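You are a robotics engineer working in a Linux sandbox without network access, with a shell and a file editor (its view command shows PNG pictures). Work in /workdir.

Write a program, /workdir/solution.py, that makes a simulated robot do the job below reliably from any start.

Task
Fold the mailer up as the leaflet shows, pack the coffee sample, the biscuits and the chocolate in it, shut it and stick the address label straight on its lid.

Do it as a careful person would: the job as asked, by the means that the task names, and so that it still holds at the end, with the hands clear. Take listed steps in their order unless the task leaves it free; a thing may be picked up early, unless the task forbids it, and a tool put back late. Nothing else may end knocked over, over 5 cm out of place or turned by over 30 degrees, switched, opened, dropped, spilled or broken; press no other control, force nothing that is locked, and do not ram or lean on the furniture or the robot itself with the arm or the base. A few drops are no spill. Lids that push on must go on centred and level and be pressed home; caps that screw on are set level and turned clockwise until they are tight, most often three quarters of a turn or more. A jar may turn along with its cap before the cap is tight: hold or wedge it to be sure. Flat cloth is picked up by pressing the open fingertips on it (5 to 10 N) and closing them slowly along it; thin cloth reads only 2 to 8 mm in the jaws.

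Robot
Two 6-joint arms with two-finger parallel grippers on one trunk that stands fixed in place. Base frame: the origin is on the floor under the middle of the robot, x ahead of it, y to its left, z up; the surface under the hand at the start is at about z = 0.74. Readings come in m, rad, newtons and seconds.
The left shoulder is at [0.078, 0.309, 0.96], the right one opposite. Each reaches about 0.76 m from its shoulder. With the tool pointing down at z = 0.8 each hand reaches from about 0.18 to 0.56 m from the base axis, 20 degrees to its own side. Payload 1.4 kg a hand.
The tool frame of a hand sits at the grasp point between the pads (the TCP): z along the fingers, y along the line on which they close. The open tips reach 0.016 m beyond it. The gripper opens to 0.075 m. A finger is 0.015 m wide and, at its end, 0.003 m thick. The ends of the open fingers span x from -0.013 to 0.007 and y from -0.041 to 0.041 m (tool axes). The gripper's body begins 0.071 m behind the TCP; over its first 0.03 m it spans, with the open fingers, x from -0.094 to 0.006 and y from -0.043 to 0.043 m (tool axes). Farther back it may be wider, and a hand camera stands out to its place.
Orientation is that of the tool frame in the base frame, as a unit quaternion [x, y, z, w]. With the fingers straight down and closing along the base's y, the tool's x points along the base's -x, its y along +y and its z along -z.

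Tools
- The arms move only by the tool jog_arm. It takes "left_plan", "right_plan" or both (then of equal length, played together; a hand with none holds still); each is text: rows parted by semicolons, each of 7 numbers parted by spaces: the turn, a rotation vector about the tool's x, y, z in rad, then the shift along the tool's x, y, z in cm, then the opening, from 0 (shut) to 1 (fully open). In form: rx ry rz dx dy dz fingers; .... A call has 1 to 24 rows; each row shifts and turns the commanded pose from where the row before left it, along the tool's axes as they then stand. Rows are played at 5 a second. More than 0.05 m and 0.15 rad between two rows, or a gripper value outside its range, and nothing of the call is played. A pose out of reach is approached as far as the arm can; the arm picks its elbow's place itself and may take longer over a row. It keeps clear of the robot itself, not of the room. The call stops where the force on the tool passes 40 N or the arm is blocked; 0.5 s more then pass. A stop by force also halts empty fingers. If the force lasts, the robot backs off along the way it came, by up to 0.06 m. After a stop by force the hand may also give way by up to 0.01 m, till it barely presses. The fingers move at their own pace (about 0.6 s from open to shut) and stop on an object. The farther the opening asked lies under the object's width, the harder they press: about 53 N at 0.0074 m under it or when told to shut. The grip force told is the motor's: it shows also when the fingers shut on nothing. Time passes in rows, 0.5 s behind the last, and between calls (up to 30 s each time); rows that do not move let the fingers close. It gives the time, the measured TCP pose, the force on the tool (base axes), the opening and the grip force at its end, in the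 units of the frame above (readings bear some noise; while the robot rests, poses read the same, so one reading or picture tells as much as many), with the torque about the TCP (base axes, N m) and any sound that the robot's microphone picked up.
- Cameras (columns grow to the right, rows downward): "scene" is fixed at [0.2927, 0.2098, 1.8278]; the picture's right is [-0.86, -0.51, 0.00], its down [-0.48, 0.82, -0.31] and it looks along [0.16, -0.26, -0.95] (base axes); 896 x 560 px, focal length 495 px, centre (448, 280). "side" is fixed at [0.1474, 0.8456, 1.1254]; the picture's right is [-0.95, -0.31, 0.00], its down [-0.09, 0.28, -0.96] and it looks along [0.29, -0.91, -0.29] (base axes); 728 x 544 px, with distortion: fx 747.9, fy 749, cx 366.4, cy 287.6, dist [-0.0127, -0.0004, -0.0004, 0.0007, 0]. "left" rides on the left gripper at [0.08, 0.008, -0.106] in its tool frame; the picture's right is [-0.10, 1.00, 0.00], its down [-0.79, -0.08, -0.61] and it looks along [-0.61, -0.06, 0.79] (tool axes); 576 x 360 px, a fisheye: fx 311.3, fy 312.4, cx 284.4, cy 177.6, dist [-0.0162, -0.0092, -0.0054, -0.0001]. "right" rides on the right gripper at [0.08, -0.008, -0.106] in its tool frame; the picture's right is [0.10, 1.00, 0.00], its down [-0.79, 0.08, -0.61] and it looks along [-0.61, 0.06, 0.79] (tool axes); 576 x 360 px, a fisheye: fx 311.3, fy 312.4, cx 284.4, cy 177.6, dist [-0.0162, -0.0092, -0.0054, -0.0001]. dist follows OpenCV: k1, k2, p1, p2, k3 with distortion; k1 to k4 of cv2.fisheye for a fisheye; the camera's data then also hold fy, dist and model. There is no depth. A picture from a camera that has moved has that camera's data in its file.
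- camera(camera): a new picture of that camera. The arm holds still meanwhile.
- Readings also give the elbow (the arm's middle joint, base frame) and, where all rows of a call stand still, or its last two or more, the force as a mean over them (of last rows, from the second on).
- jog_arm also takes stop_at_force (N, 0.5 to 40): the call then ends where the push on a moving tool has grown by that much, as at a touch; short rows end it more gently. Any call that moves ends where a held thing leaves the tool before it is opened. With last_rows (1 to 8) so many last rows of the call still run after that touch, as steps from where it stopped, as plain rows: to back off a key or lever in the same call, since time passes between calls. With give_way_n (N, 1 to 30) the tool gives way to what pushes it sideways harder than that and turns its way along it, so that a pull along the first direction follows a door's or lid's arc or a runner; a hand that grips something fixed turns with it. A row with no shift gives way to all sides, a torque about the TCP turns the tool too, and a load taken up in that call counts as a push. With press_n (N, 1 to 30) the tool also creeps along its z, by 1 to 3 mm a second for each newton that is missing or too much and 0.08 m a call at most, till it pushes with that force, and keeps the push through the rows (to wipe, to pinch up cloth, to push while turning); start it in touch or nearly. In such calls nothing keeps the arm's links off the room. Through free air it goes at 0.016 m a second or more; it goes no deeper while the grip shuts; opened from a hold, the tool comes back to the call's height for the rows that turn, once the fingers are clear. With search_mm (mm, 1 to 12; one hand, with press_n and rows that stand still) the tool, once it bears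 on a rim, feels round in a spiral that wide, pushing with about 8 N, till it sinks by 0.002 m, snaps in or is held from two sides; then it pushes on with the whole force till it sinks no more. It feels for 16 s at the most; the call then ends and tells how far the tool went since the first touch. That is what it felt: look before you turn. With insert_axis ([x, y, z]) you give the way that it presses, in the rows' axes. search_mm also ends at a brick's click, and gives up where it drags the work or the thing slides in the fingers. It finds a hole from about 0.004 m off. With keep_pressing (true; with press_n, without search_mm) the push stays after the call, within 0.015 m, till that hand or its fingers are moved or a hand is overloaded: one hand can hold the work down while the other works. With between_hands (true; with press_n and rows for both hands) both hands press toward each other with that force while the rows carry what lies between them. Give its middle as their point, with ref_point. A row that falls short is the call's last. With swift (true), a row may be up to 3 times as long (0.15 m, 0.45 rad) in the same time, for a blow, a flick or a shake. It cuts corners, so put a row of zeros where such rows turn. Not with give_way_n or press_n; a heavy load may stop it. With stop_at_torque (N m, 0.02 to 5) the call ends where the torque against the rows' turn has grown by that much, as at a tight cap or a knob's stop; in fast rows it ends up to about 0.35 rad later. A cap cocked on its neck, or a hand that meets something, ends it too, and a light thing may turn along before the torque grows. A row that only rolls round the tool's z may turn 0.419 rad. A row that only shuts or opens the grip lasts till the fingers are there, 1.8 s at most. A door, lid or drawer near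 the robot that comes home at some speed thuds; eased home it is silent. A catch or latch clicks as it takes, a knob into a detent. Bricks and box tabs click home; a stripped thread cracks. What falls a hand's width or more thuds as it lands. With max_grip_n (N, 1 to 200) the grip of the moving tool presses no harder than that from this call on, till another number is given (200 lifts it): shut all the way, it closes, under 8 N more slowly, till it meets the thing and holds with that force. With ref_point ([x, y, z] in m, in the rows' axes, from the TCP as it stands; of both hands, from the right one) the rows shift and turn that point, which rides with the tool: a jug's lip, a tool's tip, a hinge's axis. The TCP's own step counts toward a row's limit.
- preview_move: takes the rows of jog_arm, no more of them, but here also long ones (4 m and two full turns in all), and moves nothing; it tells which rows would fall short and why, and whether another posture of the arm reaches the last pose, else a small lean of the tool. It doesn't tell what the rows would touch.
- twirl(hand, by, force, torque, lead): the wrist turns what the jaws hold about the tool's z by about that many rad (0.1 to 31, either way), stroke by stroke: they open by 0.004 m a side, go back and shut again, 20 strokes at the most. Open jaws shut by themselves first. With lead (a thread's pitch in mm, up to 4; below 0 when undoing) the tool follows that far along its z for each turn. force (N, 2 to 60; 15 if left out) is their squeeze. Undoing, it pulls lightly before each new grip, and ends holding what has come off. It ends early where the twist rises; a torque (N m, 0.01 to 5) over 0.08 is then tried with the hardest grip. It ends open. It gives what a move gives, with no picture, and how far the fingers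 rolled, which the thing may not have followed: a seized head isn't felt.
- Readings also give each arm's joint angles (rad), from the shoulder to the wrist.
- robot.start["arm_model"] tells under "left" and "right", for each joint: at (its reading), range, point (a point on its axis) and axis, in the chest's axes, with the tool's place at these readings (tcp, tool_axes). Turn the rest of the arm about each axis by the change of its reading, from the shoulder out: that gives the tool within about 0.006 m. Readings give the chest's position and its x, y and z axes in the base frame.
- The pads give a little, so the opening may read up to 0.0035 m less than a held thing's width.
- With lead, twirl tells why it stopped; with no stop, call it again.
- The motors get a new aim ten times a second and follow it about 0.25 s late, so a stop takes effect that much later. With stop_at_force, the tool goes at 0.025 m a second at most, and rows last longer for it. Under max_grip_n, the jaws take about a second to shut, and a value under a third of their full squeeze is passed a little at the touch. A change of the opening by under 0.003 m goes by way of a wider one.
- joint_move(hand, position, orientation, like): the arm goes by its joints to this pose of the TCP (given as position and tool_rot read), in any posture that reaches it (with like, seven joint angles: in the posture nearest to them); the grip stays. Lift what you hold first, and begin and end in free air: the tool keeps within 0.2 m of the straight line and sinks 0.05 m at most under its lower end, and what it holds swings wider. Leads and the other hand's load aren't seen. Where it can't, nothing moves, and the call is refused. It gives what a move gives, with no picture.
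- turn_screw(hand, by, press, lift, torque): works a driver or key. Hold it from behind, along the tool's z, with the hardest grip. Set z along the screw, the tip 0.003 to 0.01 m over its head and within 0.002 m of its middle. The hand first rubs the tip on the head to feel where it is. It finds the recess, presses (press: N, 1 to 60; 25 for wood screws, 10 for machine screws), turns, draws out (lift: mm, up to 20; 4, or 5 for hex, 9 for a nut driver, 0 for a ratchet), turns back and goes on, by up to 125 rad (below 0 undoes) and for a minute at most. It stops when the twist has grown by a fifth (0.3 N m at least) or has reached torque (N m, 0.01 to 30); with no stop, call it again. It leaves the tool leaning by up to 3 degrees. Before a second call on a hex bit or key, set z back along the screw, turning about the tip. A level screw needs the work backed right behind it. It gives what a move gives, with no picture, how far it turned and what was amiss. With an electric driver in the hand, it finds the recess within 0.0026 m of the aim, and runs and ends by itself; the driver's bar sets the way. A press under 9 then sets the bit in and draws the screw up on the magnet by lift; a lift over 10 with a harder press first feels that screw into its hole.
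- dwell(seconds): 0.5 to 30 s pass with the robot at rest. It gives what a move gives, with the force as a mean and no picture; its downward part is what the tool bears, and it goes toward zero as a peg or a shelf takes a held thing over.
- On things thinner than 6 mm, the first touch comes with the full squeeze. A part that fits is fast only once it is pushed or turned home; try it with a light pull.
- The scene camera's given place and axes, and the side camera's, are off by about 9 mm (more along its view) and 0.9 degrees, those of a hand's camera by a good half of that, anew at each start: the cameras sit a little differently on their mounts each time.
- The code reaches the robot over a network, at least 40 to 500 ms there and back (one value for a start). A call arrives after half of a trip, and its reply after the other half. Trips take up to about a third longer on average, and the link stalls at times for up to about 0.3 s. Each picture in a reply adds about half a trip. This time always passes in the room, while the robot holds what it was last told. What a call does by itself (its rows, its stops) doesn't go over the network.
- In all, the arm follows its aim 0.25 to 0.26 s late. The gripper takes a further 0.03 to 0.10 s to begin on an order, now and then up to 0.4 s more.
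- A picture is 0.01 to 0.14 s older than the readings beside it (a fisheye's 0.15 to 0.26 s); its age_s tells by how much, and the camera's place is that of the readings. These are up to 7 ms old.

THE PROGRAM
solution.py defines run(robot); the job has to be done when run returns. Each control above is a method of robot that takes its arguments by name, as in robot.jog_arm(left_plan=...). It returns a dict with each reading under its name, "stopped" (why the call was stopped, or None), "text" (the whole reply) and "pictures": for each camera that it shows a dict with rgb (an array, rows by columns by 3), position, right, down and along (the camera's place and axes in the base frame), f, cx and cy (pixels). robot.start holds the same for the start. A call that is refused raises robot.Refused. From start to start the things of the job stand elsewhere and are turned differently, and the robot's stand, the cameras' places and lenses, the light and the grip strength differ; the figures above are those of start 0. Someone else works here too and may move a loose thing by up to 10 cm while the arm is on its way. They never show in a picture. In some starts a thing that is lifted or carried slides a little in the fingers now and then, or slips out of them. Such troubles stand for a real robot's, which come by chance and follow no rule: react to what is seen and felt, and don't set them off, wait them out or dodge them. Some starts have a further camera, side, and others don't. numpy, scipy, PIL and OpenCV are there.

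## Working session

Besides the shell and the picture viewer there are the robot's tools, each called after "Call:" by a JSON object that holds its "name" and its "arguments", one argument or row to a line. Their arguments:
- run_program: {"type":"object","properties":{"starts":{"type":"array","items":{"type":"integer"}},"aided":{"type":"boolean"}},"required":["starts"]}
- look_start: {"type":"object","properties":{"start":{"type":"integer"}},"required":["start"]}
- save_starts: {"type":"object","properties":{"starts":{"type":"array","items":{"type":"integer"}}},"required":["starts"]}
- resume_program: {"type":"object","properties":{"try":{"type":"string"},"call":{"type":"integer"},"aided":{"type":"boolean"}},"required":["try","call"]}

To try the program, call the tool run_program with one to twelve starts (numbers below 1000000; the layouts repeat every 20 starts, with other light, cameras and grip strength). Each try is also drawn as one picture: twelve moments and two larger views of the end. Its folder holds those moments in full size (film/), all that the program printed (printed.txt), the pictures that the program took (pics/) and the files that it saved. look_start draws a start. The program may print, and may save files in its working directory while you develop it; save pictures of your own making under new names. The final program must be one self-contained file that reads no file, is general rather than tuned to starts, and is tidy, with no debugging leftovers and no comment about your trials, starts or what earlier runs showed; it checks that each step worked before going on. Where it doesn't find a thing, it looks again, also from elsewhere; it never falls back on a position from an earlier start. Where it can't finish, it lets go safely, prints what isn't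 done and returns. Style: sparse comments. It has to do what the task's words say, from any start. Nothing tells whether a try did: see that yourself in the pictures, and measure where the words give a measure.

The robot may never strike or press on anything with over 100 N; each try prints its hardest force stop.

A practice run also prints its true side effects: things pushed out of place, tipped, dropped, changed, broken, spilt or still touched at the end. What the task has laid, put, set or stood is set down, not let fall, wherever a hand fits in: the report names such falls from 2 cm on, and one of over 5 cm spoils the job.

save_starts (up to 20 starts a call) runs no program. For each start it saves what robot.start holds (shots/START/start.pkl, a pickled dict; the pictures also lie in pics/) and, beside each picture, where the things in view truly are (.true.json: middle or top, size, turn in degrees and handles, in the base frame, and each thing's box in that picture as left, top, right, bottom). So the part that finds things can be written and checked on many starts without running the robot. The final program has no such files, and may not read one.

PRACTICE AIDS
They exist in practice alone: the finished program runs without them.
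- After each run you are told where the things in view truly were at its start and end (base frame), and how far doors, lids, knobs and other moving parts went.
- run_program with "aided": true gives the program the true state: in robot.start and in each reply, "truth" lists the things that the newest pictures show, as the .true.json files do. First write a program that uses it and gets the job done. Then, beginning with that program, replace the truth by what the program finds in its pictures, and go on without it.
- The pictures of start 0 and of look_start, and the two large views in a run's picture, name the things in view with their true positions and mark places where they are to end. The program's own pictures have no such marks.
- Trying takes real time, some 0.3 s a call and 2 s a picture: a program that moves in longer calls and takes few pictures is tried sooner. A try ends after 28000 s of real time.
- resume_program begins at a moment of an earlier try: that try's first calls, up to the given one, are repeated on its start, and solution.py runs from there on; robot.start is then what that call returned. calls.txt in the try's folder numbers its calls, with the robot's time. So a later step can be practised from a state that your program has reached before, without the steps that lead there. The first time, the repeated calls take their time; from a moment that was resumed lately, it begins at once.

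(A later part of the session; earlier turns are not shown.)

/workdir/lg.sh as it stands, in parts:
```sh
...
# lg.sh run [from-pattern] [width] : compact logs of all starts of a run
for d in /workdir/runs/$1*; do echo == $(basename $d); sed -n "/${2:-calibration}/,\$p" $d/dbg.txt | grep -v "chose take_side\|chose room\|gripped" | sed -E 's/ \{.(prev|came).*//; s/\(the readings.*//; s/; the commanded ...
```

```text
truly, at the start (base frame, m): mailer middle [0.414, -0.094, 0.741], turned -84.0 degrees; coffee sample middle [0.616, 0.3, 0.756], turned 85.0 degrees; mailer inside top [0.418, -0.094, 0.743], turned -84.0 degrees; biscuits middle [0.523, 0.319, 0.756], turned 76.0 degrees; chocolate middle [0.431, 0.327, 0.756], turned 84.0 degrees; address label middle [0.471, -0.459, 0.815], turned -85.0 degrees; label feeder middle [0.511, -0.455, 0.777], turned -85.0 degrees; mailer right inner wall middle [0.436, -0.299, 0.741], turned to 0.0 degrees (shut 90.0, open 0.0); green t-shirt middle [0.502, 0.533, 0.784]; mailer right front ear middle [0.334, -0.22, 0.741], turned to -0.0 degrees (shut 90.0, open 0.0); mailer right wall top middle [0.432, -0.261, 0.741], turned to 0.0 degrees (shut 90.0, open 0.0); mailer right outer wall middle [0.428, -0.222, 0.741], turned to -0.0 degrees (shut 90.0, open 0.0); gift goods board middle [0.522, 0.316, 0.744], turned 81.0 degrees; mailer front wall middle [0.321, -0.104, 0.741], turned to 0.0 degrees (shut 90.0, open 0.0); mailer right back ear middle [0.519, -0.2, 0.741], turned to 0.0 degrees (shut 90.0, open 0.0)
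truly, at the end (base frame, m): mailer middle [0.377, -0.03, 0.741], turned -95.0 degrees; coffee sample middle [0.38, -0.026, 0.783], turned -97.0 degrees; mailer inside top [0.381, -0.031, 0.743], turned -95.0 degrees; biscuits middle [0.377, -0.023, 0.751], turned -95.0 degrees; chocolate middle [0.377, -0.023, 0.767], turned -96.0 degrees; address label middle [0.385, -0.034, 0.812], turned -97.0 degrees; label feeder middle [0.512, -0.455, 0.777], turned -85.0 degrees; green t-shirt middle [0.502, 0.533, 0.784]; mailer right wall top middle [0.369, -0.12, 0.813], turned to 79.2 degrees (shut 90.0, open 0.0); mailer right front ear middle [0.337, -0.117, 0.775], turned to 89.5 degrees (shut 90.0, open 0.0); mailer right outer wall middle [0.369, -0.123, 0.777], turned to 89.7 degrees (shut 90.0, open 0.0); gift goods board middle [0.522, 0.316, 0.744], turned 81.0 degrees; mailer right inner wall middle [0.369, -0.116, 0.779], turned to 100.1 degrees (shut 90.0, open 0.0); mailer right lid wing middle [0.373, -0.11, 0.784], turned to 95.0 degrees (shut 90.0, open 0.0); mailer right back ear middle [0.402, -0.123, 0.776], turned to 89.5 degrees (shut 90.0, open 0.0); mailer left wall top middle [0.386, 0.06, 0.813], turned to 86.5 degrees (shut 90.0, open 0.0)
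truly, parts that move: mailer right inner wall turns from 90 (shut) to 0 (open) degrees: 0 at the start, 0 to 110.1 on the way, 100.1 at the end; mailer right front ear turns from 90 (shut) to 0 (open) degrees: -0 at the start, -78.7 to 155.5 on the way, 89.5 at the end; mailer right wall top turns from 90 (shut) to 0 (open) degrees: 0 at the start, 0 to 90.1 on the way, 79.2 at the end; mailer right outer wall turns from 90 (shut) to 0 (open) degrees: -0 at the start, -1.1 to 90.3 on the way, 89.7 at the end; mailer front wall turns from 90 (shut) to 0 (open) degrees: 0 at the start, 0 to 161.5 on the way, 91.1 at the end; mailer right back ear turns from 90 (shut) to 0 (open) degrees: 0 at the start, 0 to 172 on the way, 89.5 at the end; mailer left inner wall turns from 90 (shut) to 0 (open) degrees: 0 at the start, -0.1 to 110.2 on the way, 92.9 at the end; mailer left outer wall turns from 90 (shut) to 0 (open) degrees: -0 at the start, -0.6 to 90.4 on the way, 89.6 at the end

start 32: the program ran to its end; ended at 1618 s after 1349 calls; force stops 0; side effects: none; picture: runs/084_start32/film.png
truly, at the start (base frame, m): mailer middle [0.44, -0.053, 0.741], turned -86.0 degrees; coffee sample middle [0.405, 0.312, 0.756], turned -105.0 degrees; mailer inside top [0.444, -0.053, 0.743], turned -86.0 degrees; biscuits middle [0.494, 0.278, 0.756], turned -114.0 degrees; chocolate middle [0.583, 0.255, 0.756], turned -106.0 degrees; address label middle [0.558, -0.414, 0.815], turned -123.0 degrees; green t-shirt middle [0.553, 0.533, 0.784]; mailer right inner wall middle [0.454, -0.259, 0.741], turned to 0.0 degrees (shut 90.0, open 0.0); mailer right front ear middle [0.355, -0.175, 0.741], turned to -0.0 degrees (shut 90.0, open 0.0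); mailer right wall top middle [0.451, -0.221, 0.741], turned to 0.0 degrees (shut 90.0, open 0.0); label feeder middle [0.592, -0.436, 0.777], turned -123.0 degrees; gift goods board middle [0.495, 0.282, 0.744], turned -109.0 degrees; mailer right outer wall middle [0.448, -0.182, 0.741], turned to -0.0 degrees (shut 90.0, open 0.0)
truly, at the end (base frame, m): mailer middle [0.362, -0.035, 0.741], turned -95.0 degrees; coffee sample middle [0.361, -0.032, 0.751], turned 86.0 degrees; mailer inside top [0.366, -0.036, 0.743], turned -95.0 degrees; biscuits middle [0.361, -0.033, 0.768], turned 85.0 degrees; chocolate middle [0.363, -0.031, 0.784], turned 85.0 degrees; address label middle [0.371, -0.039, 0.812], turned -96.0 degrees; mailer right wall top middle [0.355, -0.125, 0.813], turned to 81.2 degrees (shut 90.0, open 0.0); mailer right outer wall middle [0.354, -0.128, 0.777], turned to 89.7 degrees (shut 90.0, open 0.0); mailer right front ear middle [0.323, -0.122, 0.775], turned to 89.5 degrees (shut 90.0, open 0.0); gift goods board middle [0.495, 0.282, 0.744], turned -109.0 degrees; mailer right inner wall middle [0.355, -0.121, 0.779], turned to 98.1 degrees (shut 90.0, open 0.0); mailer right lid wing middle [0.359, -0.116, 0.784], turned to 93.3 degrees (shut 90.0, open 0.0); mailer right back ear middle [0.387, -0.128, 0.776], turned to 89.6 degrees (shut 90.0, open 0.0); green t-shirt middle [0.553, 0.533, 0.784]; label feeder middle [0.592, -0.436, 0.777], turned -123.0 degrees; mailer left wall top middle [0.37, 0.055, 0.813], turned to 79.3 degrees (shut 90.0, open 0.0)
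truly, parts that move: mailer right inner wall turns from 90 (shut) to 0 (open) degrees: 0 at the start, 0 to 112.3 on the way, 98.1 at the end; mailer right front ear turns from 90 (shut) to 0 (open) degrees: -0 at the start, -78.8 to 157 on the way, 89.5 at the end; mailer right wall top turns from 90 (shut) to 0 (open) degrees: 0 at the start, 0 to 83.5 on the way, 81.2 at the end; mailer right outer wall turns from 90 (shut) to 0 (open) degrees: -0 at the start, -0.9 to 90.3 on the way, 89.7 at the end; mailer left inner wall turns from 90 (shut) to 0 (open) degrees: 0 at the start, 0 to 110.7 on the way, 100 at the end; mailer left wall top turns from 90 (shut) to 0 (open) degrees: 0 at the start, -0.1 to 91.1 on the way, 79.3 at the end; mailer left front ear turns from 90 (shut) to 0 (open) degrees: -0 at the start, -78.8 to 165.5 on the way, 89.5 at the end; mailer left outer wall turns from 90 (shut) to 0 (open) degrees: -0 at the start, -0 to 90.4 on the way, 89.7 at the end

start 34: the program ran to its end; ended at 1751 s after 1163 calls; force stops 1, the hardest at 40 N; side effects: none; picture: runs/084_start34/film.png
truly, at the start (base frame, m): mailer middle [0.398, -0.143, 0.741], turned -81.0 degrees; coffee sample middle [0.58, 0.14, 0.756], turned 4.0 degrees; mailer inside top [0.401, -0.143, 0.743], turned -81.0 degrees; biscuits middle [0.583, 0.235, 0.756], turned -5.0 degrees; chocolate middle [0.575, 0.327, 0.756], turned 3.0 degrees; address label middle [0.495, -0.467, 0.815], turned -77.0 degrees; mailer left inner wall middle [0.364, 0.06, 0.741], turned to 0.0 degrees (shut 90.0, open 0.0); mailer left wall top middle [0.37, 0.022, 0.741], turned to 0.0 degrees (shut 90.0, open 0.0); mailer front wall middle [0.305, -0.159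, 0.741], turned to 0.0 degrees (shut 90.0, open 0.0); mailer left outer wall middle [0.376, -0.016, 0.741], turned to -0.0 degrees (shut 90.0, open 0.0); mailer right front ear middle [0.325, -0.273, 0.741], turned to -0.0 degrees (shut 90.0, open 0.0); mailer left front ear middle [0.287, -0.044, 0.741], turned to -0.0 degrees (shut 90.0, open 0.0); mailer right outer wall middle [0.419, -0.271, 0.741], turned to -0.0 degrees (shut 90.0, open 0.0); mailer left back ear middle [0.47, -0.013, 0.741], turned to 0.0 degrees (shut 90.0, open 0.0); mailer right wall top middle [0.425, -0.309, 0.741], turned to 0.0 degrees (shut 90.0, open 0.0); mailer back wall middle [0.491, -0.128, 0.741], turned to -0.0 degrees (shut 90.0, open 0.0)
truly, at the end (base frame, m): mailer middle [0.446, -0.007, 0.78], turned -144.0 degrees; coffee sample middle [0.58, 0.14, 0.756], turned 4.0 degrees; mailer inside top [0.448, -0.01, 0.779], turned -144.0 degrees; biscuits middle [0.583, 0.235, 0.756], turned -5.0 degrees; chocolate middle [0.575, 0.327, 0.756], turned 3.0 degrees; address label middle [0.495, -0.467, 0.815], turned -77.0 degrees; green t-shirt middle [0.503, 0.533, 0.784]; mailer right inner wall middle [0.285, -0.134, 0.79], turned to -1.5 degrees (shut 90.0, open 0.0); label feeder middle [0.535, -0.458, 0.777], turned -77.0 degrees; mailer right wall top middle [0.315, -0.11, 0.787], turned to -1.6 degrees (shut 90.0, open 0.0); mailer right lid wing middle [0.46, -0.21, 0.742], turned to 0.1 degrees (shut 90.0, open 0.0); mailer right front ear middle [0.363, -0.06, 0.838], turned to 71.2 degrees (shut 90.0, open 0.0); mailer right back ear middle [0.413, -0.128, 0.767], turned to 71.4 degrees (shut 90.0, open 0.0); gift goods board middle [0.579, 0.235, 0.744], turned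 0.0 degrees; mailer right outer wall middle [0.344, -0.085, 0.784], turned to 7.2 degrees (shut 90.0, open 0.0); mailer front wall middle [0.429, 0.016, 0.85], turned to 76.6 degrees (shut 90.0, open 0.0)
truly, parts that move: mailer left inner wall turns from 90 (shut) to 0 (open) degrees: 0 at the start, -10 to 121.6 on the way, -10 at the end; mailer left wall top turns from 90 (shut) to 0 (open) degrees: 0 at the start, -2.6 to 98.1 on the way, 19.9 at the end; mailer front wall turns from 90 (shut) to 0 (open) degrees: 0 at the start, 0 to 161.9 on the way, 76.6 at the end; mailer left outer wall turns from 90 (shut) to 0 (open) degrees: -0 at the start, -0.9 to 102.1 on the way, 102.1 at the end; mailer right front ear turns from 90 (shut) to 0 (open) degrees: -0 at the start, -78.9 to 156 on the way, 71.2 at the end; mailer left front ear turns from 90 (shut) to 0 (open) degrees: -0 at the start, -78.9 to 163.7 on the way, 89.9 at the end; mailer right outer wall turns from 90 (shut) to 0 (open) degrees: -0 at the start, -0 to 13.3 on the way, 7.2 at the end; mailer left back ear turns from 90 (shut) to 0 (open) degrees: 0 at the start, 0 to 172 on the way, 96.4 at the end
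CRASH

start 36: the program ran to its end; ended at 2365 s after 1442 calls; force stops 0; side effects: none; picture: runs/084_start36/film.png
truly, at the start (base frame, m): mailer middle [0.439, -0.052, 0.741], turned -69.0 degrees; coffee sample middle [0.438, 0.303, 0.756], turned -91.0 degrees; mailer inside top [0.443, -0.05, 0.743], turned -69.0 degrees; biscuits middle [0.532, 0.292, 0.756], turned -100.0 degrees; chocolate middle [0.625, 0.291, 0.756], turned -92.0 degrees; address label middle [0.488, -0.376, 0.815], turned -94.0 degrees; mailer front wall middle [0.351, -0.086, 0.741], turned to 0.0 degrees (shut 90.0, open 0.0); mailer left front ear middle [0.31, 0.023, 0.741], turned to -0.0 degrees (shut 90.0, open 0.0); mailer right front ear middle [0.394, -0.194, 0.741], turned to -0.0 degrees (shut 90.0, open 0.0); mailer left outer wall middle [0.392, 0.068, 0.741], turned to -0.0 degrees (shut 90.0, open 0.0); mailer right outer wall middle [0.486, -0.172, 0.741], turned to -0.0 degrees (shut 90.0, open 0.0); mailer left wall top middle [0.378, 0.105, 0.741], turned to 0.0 degrees (shut 90.0, open 0.0); mailer right wall top middle [0.5, -0.208, 0.741], turned to 0.0 degrees (shut 90.0, open 0.0); mailer left inner wall middle [0.365, 0.14, 0.741], turned to 0.0 degrees (shut 90.0, open 0.0); mailer back wall middle [0.527, -0.018, 0.741], turned to -0.0 degrees (shut 90.0, open 0.0); green t-shirt middle [0.552, 0.583, 0.784]
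truly, at the end (base frame, m): mailer middle [0.382, -0.025, 0.741], turned -101.0 degrees; coffee sample middle [0.384, -0.025, 0.751], turned 80.0 degrees; mailer inside top [0.386, -0.026, 0.743], turned -101.0 degrees; biscuits middle [0.383, -0.025, 0.768], turned 79.0 degrees; chocolate middle [0.386, -0.024, 0.784], turned 79.0 degrees; address label middle [0.488, -0.376, 0.815], turned -94.0 degrees; label feeder middle [0.529, -0.378, 0.777], turned -94.0 degrees; mailer right wall top middle [0.365, -0.114, 0.813], turned to 84.5 degrees (shut 90.0, open 0.0); mailer right lid wing middle [0.372, -0.104, 0.826], turned to 95.5 degrees (shut 90.0, open 0.0); mailer right outer wall middle [0.364, -0.117, 0.777], turned to 89.6 degrees (shut 90.0, open 0.0); mailer right front ear middle [0.333, -0.108, 0.775], turned to 89.5 degrees (shut 90.0, open 0.0); gift goods board middle [0.533, 0.296, 0.744], turned -95.0 degrees; mailer right inner wall middle [0.365, -0.11, 0.778], turned to 94.8 degrees (shut 90.0, open 0.0); mailer right back ear middle [0.4, -0.121, 0.778], turned to 89.8 degrees (shut 90.0, open 0.0); green t-shirt middle [0.552, 0.583, 0.784]; mailer left wall top middle [0.4, 0.063, 0.813], turned to 81.8 degrees (shut 90.0, open 0.0)
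truly, parts that move: mailer front wall turns from 90 (shut) to 0 (open) degrees: 0 at the start, 0 to 161.8 on the way, 90.4 at the end; mailer left front ear turns from 90 (shut) to 0 (open) degrees: -0 at the start, -78.9 to 159.1 on the way, 89.5 at the end; mailer right front ear turns from 90 (shut) to 0 (open) degrees: -0 at the start, -78.9 to 156.8 on the way, 89.5 at the end; mailer left outer wall turns from 90 (shut) to 0 (open) degrees: -0 at the start, -0 to 90.3 on the way, 89.7 at the end; mailer right outer wall turns from 90 (shut) to 0 (open) degrees: -0 at the start, -1.1 to 90.3 on the way, 89.6 at the end; mailer left wall top turns from 90 (shut) to 0 (open) degrees: 0 at the start, 0 to 88.8 on the way, 81.8 at the end; mailer right wall top turns from 90 (shut) to 0 (open) degrees: 0 at the start, 0 to 86.8 on the way, 84.5 at the end; mailer left inner wall turns from 90 (shut) to 0 (open) degrees: 0 at the start, 0 to 111.5 on the way, 97.5 at the end
CRASH

start 39: the program ran to its end; ended at 1925 s after 1397 calls; force stops 1, the hardest at 40 N; side effects: none; picture: runs/084_start39/film.png
truly, at the start (base frame, m): mailer middle [0.437, 0.015, 0.741], turned -64.0 degrees; coffee sample middle [0.433, 0.36, 0.756], turned -76.0 degrees; mailer inside top [0.44, 0.017, 0.743], turned -64.0 degrees; biscuits middle [0.527, 0.373, 0.756], turned -85.0 degrees; chocolate middle [0.617, 0.397, 0.756], turned -77.0 degrees; address label middle [0.506, -0.313, 0.815], turned -104.0 degrees; label feeder middle [0.546, -0.323, 0.777], turned -104.0 degrees; mailer left inner wall middle [0.348, 0.201, 0.741], turned to 0.0 degrees (shut 90.0, open 0.0); gift goods board middle [0.527, 0.377, 0.744], turned -80.0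 degrees; mailer right front ear middle [0.403, -0.13, 0.741], turned to -0.0 degrees (shut 90.0, open 0.0); green t-shirt middle [0.552, 0.633, 0.784]; mailer right inner wall middle [0.526, -0.171, 0.741], turned to 0.0 degrees (shut 90.0, open 0.0); mailer left wall top middle [0.364, 0.167, 0.741], turned to 0.0 degrees (shut 90.0, open 0.0); mailer right wall top middle [0.509, -0.136, 0.741], turned to 0.0 degrees (shut 90.0, open 0.0); mailer right outer wall middle [0.492, -0.101, 0.741], turned to -0.0 degrees (shut 90.0, open 0.0)
truly, at the end (base frame, m): mailer middle [0.364, -0.046, 0.741], turned -91.0 degrees; coffee sample middle [0.364, -0.046, 0.751], turned 90.0 degrees; mailer inside top [0.368, -0.046, 0.743], turned -91.0 degrees; biscuits middle [0.364, -0.047, 0.768], turned 89.0 degrees; chocolate middle [0.365, -0.043, 0.784], turned 89.0 degrees; address label middle [0.373, -0.049, 0.812], turned -90.0 degrees; mailer right wall top middle [0.363, -0.136, 0.813], turned to 86.5 degrees (shut 90.0, open 0.0); mailer right front ear middle [0.331, -0.136, 0.775], turned to 89.5 degrees (shut 90.0, open 0.0); mailer right outer wall middle [0.363, -0.14, 0.777], turned to 89.6 degrees (shut 90.0, open 0.0); mailer right inner wall middle [0.363, -0.133, 0.778], turned to 92.9 degrees (shut 90.0, open 0.0); gift goods board middle [0.527, 0.377, 0.744], turned -80.0 degrees; mailer right lid wing middle [0.366, -0.127, 0.784], turned to 92.1 degrees (shut 90.0, open 0.0); label feeder middle [0.546, -0.323, 0.777], turned -104.0 degrees; mailer right back ear middle [0.396, -0.137, 0.776], turned to 89.5 degrees (shut 90.0, open 0.0); mailer lid middle [0.367, -0.046, 0.81], turned to 92.8 degrees (shut 90.0, open 0.0); green t-shirt middle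 [0.552, 0.633, 0.784]
truly, parts that move: mailer left inner wall turns from 90 (shut) to 0 (open) degrees: 0 at the start, 0 to 110.8 on the way, 94.5 at the end; mailer right front ear turns from 90 (shut) to 0 (open) degrees: -0 at the start, -78.8 to 157.9 on the way, 89.5 at the end; mailer right inner wall turns from 90 (shut) to 0 (open) degrees: 0 at the start, 0 to 110.8 on the way, 92.9 at the end; mailer left wall top turns from 90 (shut) to 0 (open) degrees: 0 at the start, 0 to 93.5 on the way, 84.9 at the end; mailer right wall top turns from 90 (shut) to 0 (open) degrees: 0 at the start, 0 to 90.4 on the way, 86.5 at the end; mailer right outer wall turns from 90 (shut) to 0 (open) degrees: -0 at the start, -0 to 90.4 on the way, 89.6 at the end; mailer left outer wall turns from 90 (shut) to 0 (open) degrees: -0 at the start, -0 to 90.3 on the way, 89.6 at the end; mailer left back ear turns from 90 (shut) to 0 (open) degrees: 0 at the start, 0 to 172 on the way, 89.5 at the end

start 35: the program ran to its end; ended at 1893 s after 1373 calls; force stops 1, the hardest at 40 N; side effects: none; picture: runs/084_start35/film.png
truly, at the start (base frame, m): mailer middle [0.329, -0.136, 0.741], turned -84.0 degrees; coffee sample middle [0.438, 0.277, 0.756], turned -78.0 degrees; mailer inside top [0.333, -0.135, 0.743], turned -84.0 degrees; biscuits middle [0.533, 0.286, 0.756], turned -87.0 degrees; chocolate middle [0.623, 0.305, 0.756], turned -79.0 degrees; address label middle [0.425, -0.427, 0.815], turned -112.0 degrees; green t-shirt middle [0.452, 0.533, 0.784]; mailer front wall middle [0.236, -0.146, 0.741], turned to 0.0 degrees (shut 90.0, open 0.0); mailer back wall middle [0.423, -0.126, 0.741], turned to -0.0 degrees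 (shut 90.0, open 0.0); mailer right outer wall middle [0.343, -0.264, 0.741], turned to -0.0 degrees (shut 90.0, open 0.0); mailer right front ear middle [0.249, -0.261, 0.741], turned to -0.0 degrees (shut 90.0, open 0.0); mailer left front ear middle [0.224, -0.03, 0.741], turned to -0.0 degrees (shut 90.0, open 0.0); mailer left outer wall middle [0.316, -0.007, 0.741], turned to -0.0 degrees (shut 90.0, open 0.0); mailer right back ear middle [0.434, -0.242, 0.741], turned to 0.0 degrees (shut 90.0, open 0.0); mailer right wall top middle [0.347, -0.303, 0.741], turned to 0.0 degrees (shut 90.0, open 0.0); mailer left back ear middle [0.41, -0.01, 0.741], turned to 0.0 degrees (shut 90.0, open 0.0)
truly, at the end (base frame, m): mailer middle [0.393, -0.051, 0.741], turned -84.0 degrees; coffee sample middle [0.392, -0.045, 0.767], turned 97.0 degrees; mailer inside top [0.397, -0.05, 0.743], turned -84.0 degrees; biscuits middle [0.391, -0.043, 0.751], turned 103.0 degrees; chocolate middle [0.392, -0.043, 0.784], turned 97.0 degrees; address label middle [0.425, -0.427, 0.815], turned -112.0 degrees; label feeder middle [0.463, -0.442, 0.777], turned -112.0 degrees; green t-shirt middle [0.452, 0.533, 0.784]; mailer right wall top middle [0.403, -0.141, 0.813], turned to 89.0 degrees (shut 90.0, open 0.0); mailer right lid wing middle [0.406, -0.13, 0.826], turned to 94.5 degrees (shut 90.0, open 0.0); mailer right front ear middle [0.371, -0.144, 0.775], turned to 89.5 degrees (shut 90.0, open 0.0); mailer right outer wall middle [0.403, -0.144, 0.777], turned to 89.6 degrees (shut 90.0, open 0.0); mailer right inner wall middle [0.402, -0.137, 0.778], turned to 90.4 degrees (shut 90.0, open 0.0); gift goods board middle [0.532, 0.29, 0.744], turned -82.0 degrees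; mailer tuck flap middle [0.337, -0.057, 0.88], turned to 40.3 degrees (shut 90.0, open 0.0); mailer right back ear middle [0.439, -0.137, 0.778], turned to 89.6 degrees (shut 90.0, open 0.0)
truly, parts that move: mailer front wall turns from 90 (shut) to 0 (open) degrees: 0 at the start, 0 to 161.6 on the way, 90.6 at the end; mailer back wall turns from 90 (shut) to 0 (open) degrees: -0 at the start, -0.3 to 92.3 on the way, 84.1 at the end; mailer right outer wall turns from 90 (shut) to 0 (open) degrees: -0 at the start, -0.2 to 90.6 on the way, 89.6 at the end; mailer right front ear turns from 90 (shut) to 0 (open) degrees: -0 at the start, -78.7 to 168.9 on the way, 89.5 at the end; mailer left front ear turns from 90 (shut) to 0 (open) degrees: -0 at the start, -78.7 to 156.1 on the way, 89.5 at the end; mailer left outer wall turns from 90 (shut) to 0 (open) degrees: -0 at the start, -0 to 90.3 on the way, 89.7 at the end; mailer right back ear turns from 90 (shut) to 0 (open) degrees: 0 at the start, 0 to 172 on the way, 89.6 at the end; mailer right wall top turns from 90 (shut) to 0 (open) degrees: 0 at the start, 0 to 96.9 on the way, 89 at the end
CRASH

start 38: the program ran to its end; ended at 1729 s after 1531 calls; force stops 0; side effects: none; picture: runs/084_start38/film.png
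truly, at the start (base frame, m): mailer middle [0.405, -0.13, 0.741], turned -111.0 degrees; coffee sample middle [0.736, 0.2, 0.756], turned 79.0 degrees; mailer inside top [0.409, -0.131, 0.743], turned -111.0 degrees; biscuits middle [0.645, 0.228, 0.756], turned 70.0 degrees; chocolate middle [0.554, 0.245, 0.756], turned 78.0 degrees; address label middle [0.476, -0.491, 0.815], turned -107.0 degrees; mailer front wall middle [0.317, -0.097, 0.741], turned to 0.0 degrees (shut 90.0, open 0.0); mailer right front ear middle [0.277, -0.206, 0.741], turned to -0.0 degrees (shut 90.0, open 0.0); mailer right outer wall middle [0.359, -0.251, 0.741], turned to -0.0 degrees (shut 90.0, open 0.0); mailer left front ear middle [0.359, 0.012, 0.741], turned to -0.0 degrees (shut 90.0, open 0.0); mailer right wall top middle [0.346, -0.287, 0.741], turned to 0.0 degrees (shut 90.0, open 0.0); mailer left outer wall middle [0.451, -0.009, 0.741], turned to -0.0 degrees (shut 90.0, open 0.0); mailer back wall middle [0.494, -0.164, 0.741], turned to -0.0 degrees (shut 90.0, open 0.0); mailer right inner wall middle [0.332, -0.323, 0.741], turned to 0.0 degrees (shut 90.0, open 0.0); mailer right back ear middle [0.451, -0.272, 0.741], turned to 0.0 degrees (shut 90.0, open 0.0); mailer left wall top middle [0.465, 0.027, 0.741], turned to 0.0 degrees (shut 90.0, open 0.0)
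truly, at the end (base frame, m): mailer middle [0.356, -0.031, 0.741], turned -101.0 degrees; coffee sample middle [0.357, -0.025, 0.783], turned -101.0 degrees; mailer inside top [0.36, -0.032, 0.743], turned -101.0 degrees; biscuits middle [0.355, -0.03, 0.767], turned -101.0 degrees; chocolate middle [0.353, -0.027, 0.751], turned -101.0 degrees; address label middle [0.476, -0.491, 0.815], turned -107.0 degrees; mailer right wall top middle [0.338, -0.12, 0.813], turned to 81.9 degrees (shut 90.0, open 0.0); mailer right lid wing middle [0.345, -0.112, 0.826], turned to 90.9 degrees (shut 90.0, open 0.0); label feeder middle [0.514, -0.503, 0.777], turned -107.0 degrees; green t-shirt middle [0.552, 0.483, 0.784]; mailer right outer wall middle [0.338, -0.123, 0.777], turned to 89.6 degrees (shut 90.0, open 0.0); mailer right front ear middle [0.305, -0.113, 0.777], turned to 89.5 degrees (shut 90.0, open 0.0); mailer right inner wall middle [0.339, -0.116, 0.779], turned to 97.5 degrees (shut 90.0, open 0.0); mailer right back ear middle [0.374, -0.127, 0.778], turned to 89.6 degrees (shut 90.0, open 0.0); mailer left wall top middle [0.373, 0.057, 0.813], turned to 81.7 degrees (shut 90.0, open 0.0); mailer tuck flap middle [0.301, -0.021, 0.884], turned to 31.5 degrees (shut 90.0, open 0.0)
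truly, parts that move: mailer front wall turns from 90 (shut) to 0 (open) degrees: 0 at the start, 0 to 161.8 on the way, 86.9 at the end; mailer right front ear turns from 90 (shut) to 0 (open) degrees: -0 at the start, -78.9 to 158.8 on the way, 89.5 at the end; mailer right outer wall turns from 90 (shut) to 0 (open) degrees: -0 at the start, -0 to 90.3 on the way, 89.6 at the end; mailer left front ear turns from 90 (shut) to 0 (open) degrees: -0 at the start, -78.9 to 159.4 on the way, 89.5 at the end; mailer right wall top turns from 90 (shut) to 0 (open) degrees: 0 at the start, 0 to 87.6 on the way, 81.9 at the end; mailer left outer wall turns from 90 (shut) to 0 (open) degrees: -0 at the start, -0 to 90.3 on the way, 89.6 at the end; mailer back wall turns from 90 (shut) to 0 (open) degrees: -0 at the start, -0.4 to 92.3 on the way, 83.5 at the end; mailer right inner wall turns from 90 (shut) to 0 (open) degrees: 0 at the start, 0 to 110.4 on the way, 97.5 at the end
CRASH

start 22: the program ran to its end; ended at 1270 s after 805 calls; force stops 1, the hardest at 40 N; side effects: none; picture: runs/084_start22/film.png
truly, at the start (base frame, m): mailer middle [0.31, -0.223, 0.741], turned -116.0 degrees; coffee sample middle [0.422, 0.21, 0.756], turned -101.0 degrees; mailer inside top [0.314, -0.225, 0.743], turned -116.0 degrees; biscuits middle [0.513, 0.182, 0.756], turned -110.0 degrees; chocolate middle [0.603, 0.166, 0.756], turned -102.0 degrees; address label middle [0.403, -0.541, 0.815], turned -65.0 degrees; mailer back wall middle [0.395, -0.265, 0.741], turned to -0.0 degrees (shut 90.0, open 0.0); mailer left outer wall middle [0.367, -0.108, 0.741], turned to -0.0 degrees (shut 90.0, open 0.0); mailer front wall middle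 [0.225, -0.182, 0.741], turned to 0.0 degrees (shut 90.0, open 0.0); mailer left back ear middle [0.445, -0.16, 0.741], turned to 0.0 degrees (shut 90.0, open 0.0); mailer left wall top middle [0.384, -0.073, 0.741], turned to 0.0 degrees (shut 90.0, open 0.0); mailer left front ear middle [0.277, -0.078, 0.741], turned to -0.0 degrees (shut 90.0, open 0.0); green t-shirt middle [0.453, 0.433, 0.784]; mailer right outer wall middle [0.253, -0.339, 0.741], turned to -0.0 degrees (shut 90.0, open 0.0); mailer right back ear middle [0.342, -0.369, 0.741], turned to 0.0 degrees (shut 90.0, open 0.0); mailer lid middle [0.478, -0.306, 0.741], turned to -0.0 degrees (shut 90.0, open 0.0)
truly, at the end (base frame, m): mailer middle [0.299, -0.216, 0.741], turned -60.0 degrees; coffee sample middle [0.422, 0.21, 0.756], turned -101.0 degrees; mailer inside top [0.302, -0.214, 0.743], turned -60.0 degrees; biscuits middle [0.508, 0.183, 0.756], turned -110.0 degrees; chocolate middle [0.603, 0.166, 0.756], turned -102.0 degrees; address label middle [0.403, -0.541, 0.815], turned -65.0 degrees; mailer right wall top middle [0.343, -0.295, 0.813], turned to 86.9 degrees (shut 90.0, open 0.0); mailer right lid wing middle [0.415, -0.275, 0.869], turned to -0.2 degrees (shut 90.0, open 0.0); mailer right front ear middle [0.316, -0.31, 0.775], turned to 89.5 degrees (shut 90.0, open 0.0); mailer tuck flap middle [0.367, -0.177, 0.958], turned to -0.0 degrees (shut 90.0, open 0.0); mailer right outer wall middle [0.345, -0.298, 0.777], turned to 89.6 degrees (shut 90.0, open 0.0); mailer right inner wall middle [0.342, -0.291, 0.778], turned to 92.5 degrees (shut 90.0, open 0.0); mailer right back ear middle [0.375, -0.277, 0.778], turned to 89.5 degrees (shut 90.0, open 0.0);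 mailer front wall middle [0.248, -0.245, 0.777], turned to 90.9 degrees (shut 90.0, open 0.0); mailer lid middle [0.361, -0.181, 0.869], turned to 1.3 degrees (shut 90.0, open 0.0); green t-shirt middle [0.453, 0.433, 0.784]
truly, parts that move: mailer back wall turns from 90 (shut) to 0 (open) degrees: -0 at the start, -0.5 to 92.3 on the way, 83.9 at the end; mailer left outer wall turns from 90 (shut) to 0 (open) degrees: -0 at the start, -0.1 to 90.3 on the way, 89.6 at the end; mailer front wall turns from 90 (shut) to 0 (open) degrees: 0 at the start, 0 to 161.5 on the way, 90.9 at the end; mailer left back ear turns from 90 (shut) to 0 (open) degrees: 0 at the start, 0 to 167.8 on the way, 89.5 at the end; mailer left wall top turns from 90 (shut) to 0 (open) degrees: 0 at the start, 0 to 87 on the way, 83.1 at the end; mailer left front ear turns from 90 (shut) to 0 (open) degrees: -0 at the start, -78.4 to 159.3 on the way, 89.5 at the end; mailer right outer wall turns from 90 (shut) to 0 (open) degrees: -0 at the start, -0.7 to 90.3 on the way, 89.6 at the end; mailer right back ear turns from 90 (shut) to 0 (open) degrees: 0 at the start, 0 to 172 on the way, 89.5 at the end
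CRASH

start 31: the program ran to its end; ended at 1896 s after 1492 calls; force stops 0; side effects: none; picture: runs/084_start31/film.png
truly, at the start (base frame, m): mailer middle [0.346, -0.016, 0.741], turned -73.0 degrees; coffee sample middle [0.522, 0.394, 0.756], turned -93.0 degrees; mailer inside top [0.35, -0.015, 0.743], turned -73.0 degrees; biscuits middle [0.615, 0.378, 0.756], turned -102.0 degrees; chocolate middle [0.708, 0.374, 0.756], turned -94.0 degrees; address label middle [0.42, -0.34, 0.815], turned -62.0 degrees; mailer front wall middle [0.256, -0.044, 0.741], turned to 0.0 degrees (shut 90.0, open 0.0); mailer right front ear middle [0.292, -0.155, 0.741], turned to -0.0 degrees (shut 90.0, open 0.0); mailer right outer wall middle [0.385, -0.139, 0.741], turned to -0.0 degrees (shut 90.0, open 0.0); mailer left front ear middle [0.222, 0.068, 0.741], turned to -0.0 degrees (shut 90.0, open 0.0); mailer right wall top middle [0.396, -0.176, 0.741], turned to 0.0 degrees (shut 90.0, open 0.0); mailer left outer wall middle [0.308, 0.107, 0.741], turned to -0.0 degrees (shut 90.0, open 0.0); mailer back wall middle [0.436, 0.013, 0.741], turned to -0.0 degrees (shut 90.0, open 0.0); mailer right back ear middle [0.47, -0.099, 0.741], turned to 0.0 degrees (shut 90.0, open 0.0); mailer right inner wall middle [0.408, -0.212, 0.741], turned to 0.0 degrees (shut 90.0, open 0.0); mailer left wall top middle [0.296, 0.144, 0.741], turned to 0.0 degrees (shut 90.0, open 0.0)
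truly, at the end (base frame, m): mailer middle [0.347, -0.039, 0.741], turned -86.0 degrees; coffee sample middle [0.347, -0.037, 0.751], turned 94.0 degrees; mailer inside top [0.351, -0.038, 0.743], turned -86.0 degrees; biscuits middle [0.352, -0.037, 0.768], turned 92.0 degrees; chocolate middle [0.351, -0.035, 0.784], turned 96.0 degrees; address label middle [0.417, -0.341, 0.815], turned -59.0 degrees; label feeder middle [0.451, -0.32, 0.777], turned -59.0 degrees; mailer right wall top middle [0.353, -0.129, 0.813], turned to 82.4 degrees (shut 90.0, open 0.0); mailer right lid wing middle [0.358, -0.117, 0.826], turned to 97.8 degrees (shut 90.0, open 0.0); mailer right front ear middle [0.322, -0.131, 0.775], turned to 89.5 degrees (shut 90.0, open 0.0); mailer right outer wall middle [0.354, -0.132, 0.777], turned to 89.7 degrees (shut 90.0, open 0.0); green t-shirt middle [0.452, 0.633, 0.784]; mailer right inner wall middle [0.353, -0.125, 0.778], turned to 96.9 degrees (shut 90.0, open 0.0); mailer right back ear middle [0.39, -0.126, 0.778], turned to 89.9 degrees (shut 90.0, open 0.0); mailer tuck flap middle [0.291, -0.043, 0.881], turned to 40.1 degrees (shut 90.0, open 0.0); mailer left wall top middle [0.34, 0.051, 0.813], turned to 80.3 degrees (shut 90.0, open 0.0)
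truly, parts that move: mailer front wall turns from 90 (shut) to 0 (open) degrees: 0 at the start, 0 to 161.4 on the way, 91.1 at the end; mailer right front ear turns from 90 (shut) to 0 (open) degrees: -0 at the start, -78.2 to 159.5 on the way, 89.5 at the end; mailer right outer wall turns from 90 (shut) to 0 (open) degrees: -0 at the start, -0 to 90.3 on the way, 89.7 at the end; mailer left front ear turns from 90 (shut) to 0 (open) degrees: -0 at the start, -78.2 to 163.7 on the way, 89.5 at the end; mailer right wall top turns from 90 (shut) to 0 (open) degrees: 0 at the start, 0 to 86.5 on the way, 82.4 at the end; mailer left outer wall turns from 90 (shut) to 0 (open) degrees: -0 at the start, -0 to 90.3 on the way, 89.7 at the end; mailer back wall turns from 90 (shut) to 0 (open) degrees: -0 at the start, -0 to 92.3 on the way, 83.5 at the end; mailer right back ear turns from 90 (shut) to 0 (open) degrees: 0 at the start, 0 to 172 on the way, 89.9 at the end
CRASH
```

```bash
cd /workdir; for d in runs/084_*; do echo == $d; grep -E "MISHAP|STOPPED|STAGE|CRASH|PREVIEW|force|END" $d/dbg.txt | grep -v "held thing left" | cut -c1-190 | sed 's/(the readings.*//; s/; the commanded.*//' | awk '{k=$0; sub(/^\[[0-9]*\]/,"",k); k=substr(k,1,30); if(k!=p) print; p=k}' | head -16; done
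```

```text
== runs/084_start20
[667] MISHAP the left wall is not locked the left hand has no room (other arm)
[712] STAGE FAILED the left wall is not locked (the left hand has no room (other arm))
[715] CRASH Failed('the left hand has no room (left front ear)') ['fold_up:2337', 'attempt:2330', 'choose:1337', 'choose:1327', 'fold_side:1739', 'until:1352', 'act:1723', 'take_side:1510', 
[715] END real=3368 pics=144
== runs/084_start22
[88] STOPPED stopped in row 16 (left hand): the force on the tool passed its limit at 40 N 
[88] MISHAP the left back ear flap does not stand a move ended early: stopped in row 16 (left hand): the force on the tool passed its limit at 40 N 
[583] STAGE FAILED the left hand has no room (left wing)
[790] MISHAP the biscuits is not packed the mailer is not seen clearly
[799] STAGE FAILED the mailer is not seen clearly
[805] CRASH Failed('the mailer is not seen clearly') ['fill:2340', 'attempt:2328', 'observe:1217']
[805] END real=3232 pics=145
== runs/084_start25
[1291] STOPPED stopped in row 1 (right hand): the force on the tool passed its limit at 68 N 
[1291] MISHAP the label is not on the lid a move ended early: stopped in row 1 (right hand): the force on the tool passed its limit at 68 N 
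[1507] END real=3895 pics=254
== runs/084_start28
[783] MISHAP the coffee sample is not packed the left hand missed its grip
[907] STAGE FAILED the coffee sample is not packed (the left hand missed its grip)
[939] MISHAP the coffee sample is not packed the left hand missed its grip
[1052] CRASH Failed('the coffee sample is not packed (the left hand missed its grip)') ['fill:2340', 'attempt:2330', 'pack:1855', 'until:1362']
[1052] END real=3108 pics=185
== runs/084_start30
[1334] END real=3609 pics=225
== runs/084_start31
[784] MISHAP the biscuits is not packed the biscuits is not to be seen
[857] STAGE FAILED the biscuits is not packed (the biscuits is not to be seen)
[872] MISHAP the biscuits is not packed the left hand has no room (reach)
[1469] STAGE FAILED the lid is not shut (it did not take)
[1480] MISHAP the right wing is not folded in the left hand has no room (reach)
[1483] MISHAP the tuck flap is not bent the right hand has no room (reach)
[1492] CRASH Failed('the tuck flap is not bent (the right hand has no room (reach))') ['shut_and_label:2344', 'attempt:2330', 'close:2020', 'until:1362']
[1492] END real=4181 pics=291
== runs/084_start32
[590]    force {'r': array([-10.,  -4.,  28.])} move
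[1140] PREVIEW left hand would fall short: row 3 (row 3: the arm would meet the other arm; short by 0.019 m and 0.035 rad; no clear posture reaches the last pose from here; it does with the 
[1349] END real=3689 pics=239
== runs/084_start34
[542]    force {'l': array([-8.,  6., 34.])} move
[586]    force {'l': array([-4.,  3., 31.])} move
[629] STOPPED stopped in row 7 (left hand): the arm was blocked
[629] MISHAP the left wall is not locked a move ended early: stopped in row 7 (left hand): the arm was blocked
[731] STOPPED stopped in row 6 (left hand): the force on the tool passed its limit at 40 N 
[731] MISHAP the left wall is not locked a move ended early: stopped in row 6 (left hand): the force on the tool passed its limit at 40 N 
[774]    force {'l': array([-4.,  1., 30.])} move
[838] STAGE FAILED the left wall is not locked (a move ended early: stopped in row 6 (left hand): the force on the tool passed its limit at 40 N 
[940]    force {'l': array([-6.,  6., 31.])} move
[948] STOPPED stopped in row 8 (left hand): the arm was blocked
[948] MISHAP the left wall is not locked a move ended early: stopped in row 8 (left hand): the arm was blocked
[993] MISHAP the mailer could not be moved the right hand has no room (left inner)
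[1083] PREVIEW left hand would fall short: row 8 (row 8: the arm would meet the robot's body; short by 0.008 m and 0.017 rad; no clear posture reaches the last pose from here; it does with t
[1148] STOPPED stopped in row 24 (left hand): the arm was blocked
[1148] MISHAP the left wall is not locked a move ended early: stopped in row 24 (left hand): the arm was blocked
[1163] CRASH Failed('the left wall is not locked (a move ended early: stopped in row 24 (left hand): the arm was blocked
== runs/084_start35
[104] STOPPED stopped in row 14 (left hand): the force on the tool passed its limit at 40 N 
[104] MISHAP the left back ear flap does not stand a move ended early: stopped in row 14 (left hand): the force on the tool passed its limit at 40 N 
[403]    force {'r': array([-7., -6., 30.])} move
[500] STAGE FAILED the left hand has no room (beam)
[1350] STAGE FAILED the lid is not shut (it did not take)
[1361] MISHAP the right wing is not folded in the left hand has no room (reach)
[1364] MISHAP the tuck flap is not bent the right hand has no room (reach)
[1373] CRASH Failed('the tuck flap is not bent (the right hand has no room (reach))') ['shut_and_label:2344', 'attempt:2330', 'close:2020', 'until:1362']
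[1373] END real=4705 pics=248
== runs/084_start36
[1245] PREVIEW left hand would fall short: row 3 (row 3: the arm would meet the other arm; short by 0.017 m and 0.035 rad; no clear posture reaches the last pose from here; it does with the 
[1263] STAGE FAILED the lid is not shut (it did not take)
[1274] MISHAP the right wing is not folded in the left hand has no room (reach)
[1442] CRASH Failed('the lid is not shut (it did not take)') ['shut_and_label:2344', 'attempt:2330', 'close:2021', 'until:1362']
[1442] END real=4230 pics=261
== runs/084_start38
[670]    force {'r': array([-9., -1., 32.])} move
[745] MISHAP the chocolate is not packed the chocolate is not to be seen
[969] MISHAP the coffee sample is not packed the coffee sample is not to be seen
[1121] STAGE FAILED the coffee sample is not packed (the coffee sample is not to be seen)
[1508] STAGE FAILED the lid is not shut (it did not take)
[1519] MISHAP the right wing is not folded in the left hand has no room (reach)
[1531] CRASH Failed('the right wing is not folded in (the left hand has no room (reach))') ['shut_and_label:2344', 'attempt:2330', 'close:2018', 'until:1362']
[1531] END real=3855 pics=287
== runs/084_start39
[569] STAGE FAILED the left hand has no room (left wing)
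[798] STOPPED stopped in row 1 (left hand): the force on the tool passed its limit at 40 N 
[798] MISHAP the coffee sample is not packed a move ended early: stopped in row 1 (left hand): the force on the tool passed its limit at 40 N 
[1182] PREVIEW left hand would fall short: row 3 (row 3: the arm would meet the other arm; short by 0.011 m and 0.017 rad; no clear posture reaches the last pose from here; it does with the 
[1397] END real=4032 pics=232
```

```bash
cd /workdir; ls runs | tail -15; wc -c src/*.py; cat lg.sh; cat tmp/tr.py
```

```text
082_start35
082_start37
082_start38
084_start20
084_start22
084_start25
084_start28
084_start30
084_start31
084_start32
084_start34
084_start35
084_start36
084_start38
084_start39
  2143 src/bot0.py
  6073 src/calib.py
  6117 src/core.py
  7446 src/devh.py
 22489 src/fold.py
 14385 src/job.py
 10612 src/label.py
  8767 src/lid.py
  4691 src/model.py
  8897 src/pack.py
 11504 src/rig.py
 11939 src/see.py
 10008 src/space.py
  6326 src/track.py
  1180 src/x0.py
   764 src/x1.py
   167 src/x2.py
   583 src/x3.py
   687 src/x4.py
134778 total
#!/bin/bash
# lg.sh run [from-pattern] [width] : compact logs of all starts of a run
for d in /workdir/runs/$1*; do echo == $(basename $d); sed -n "/${2:-calibration}/,\$p" $d/dbg.txt | grep -v "chose take_side\|chose room\|gripped" | sed -E 's/ \{.(prev|came).*//; s/\(the readings.*//; s/; the commanded pose.*//; s/ [LR]bear=(9[0-9]|100)\/(89|90)//g; s/ [LR]top=80\/8[0-9]//g; s/  */ /g; s/\[ /[/g; s/ \]/]/g; s/ $//' | grep -vE "see.*\) err \[-?[0-2]\.[0-9]? -?[0-2]\.[0-9]?\] -?[01]\.[0-9] [0-9/]*$" | cut -c1-${3:-170}; done
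import sys,pickle,glob,re
keys=sys.argv[2].split(',')
for d in sorted(glob.glob('/workdir/runs/'+sys.argv[1]+'*')):
    T={}
    for l in open(d+'/calls.txt'):
        m=re.match(r'\s*(\d+)\D+?(\d+\.\d+)',l)
        if m: T[int(m[1])]=float(m[2])
    out=[];last=None
    for f in sorted(glob.glob(d+'/obs_*.pkl')):
        A=pickle.load(open(f,'rb'))[5]; n=int(f[-8:-4])
        s='/'.join('%.0f'%A[k] if k in A else '-' for k in keys)
        if s!=last and any(k in A and abs(A[k])>3 for k in keys): out.append('%d:%s'%(n,s))
        last=s
    print(d[-7:],' '.join(out))
```

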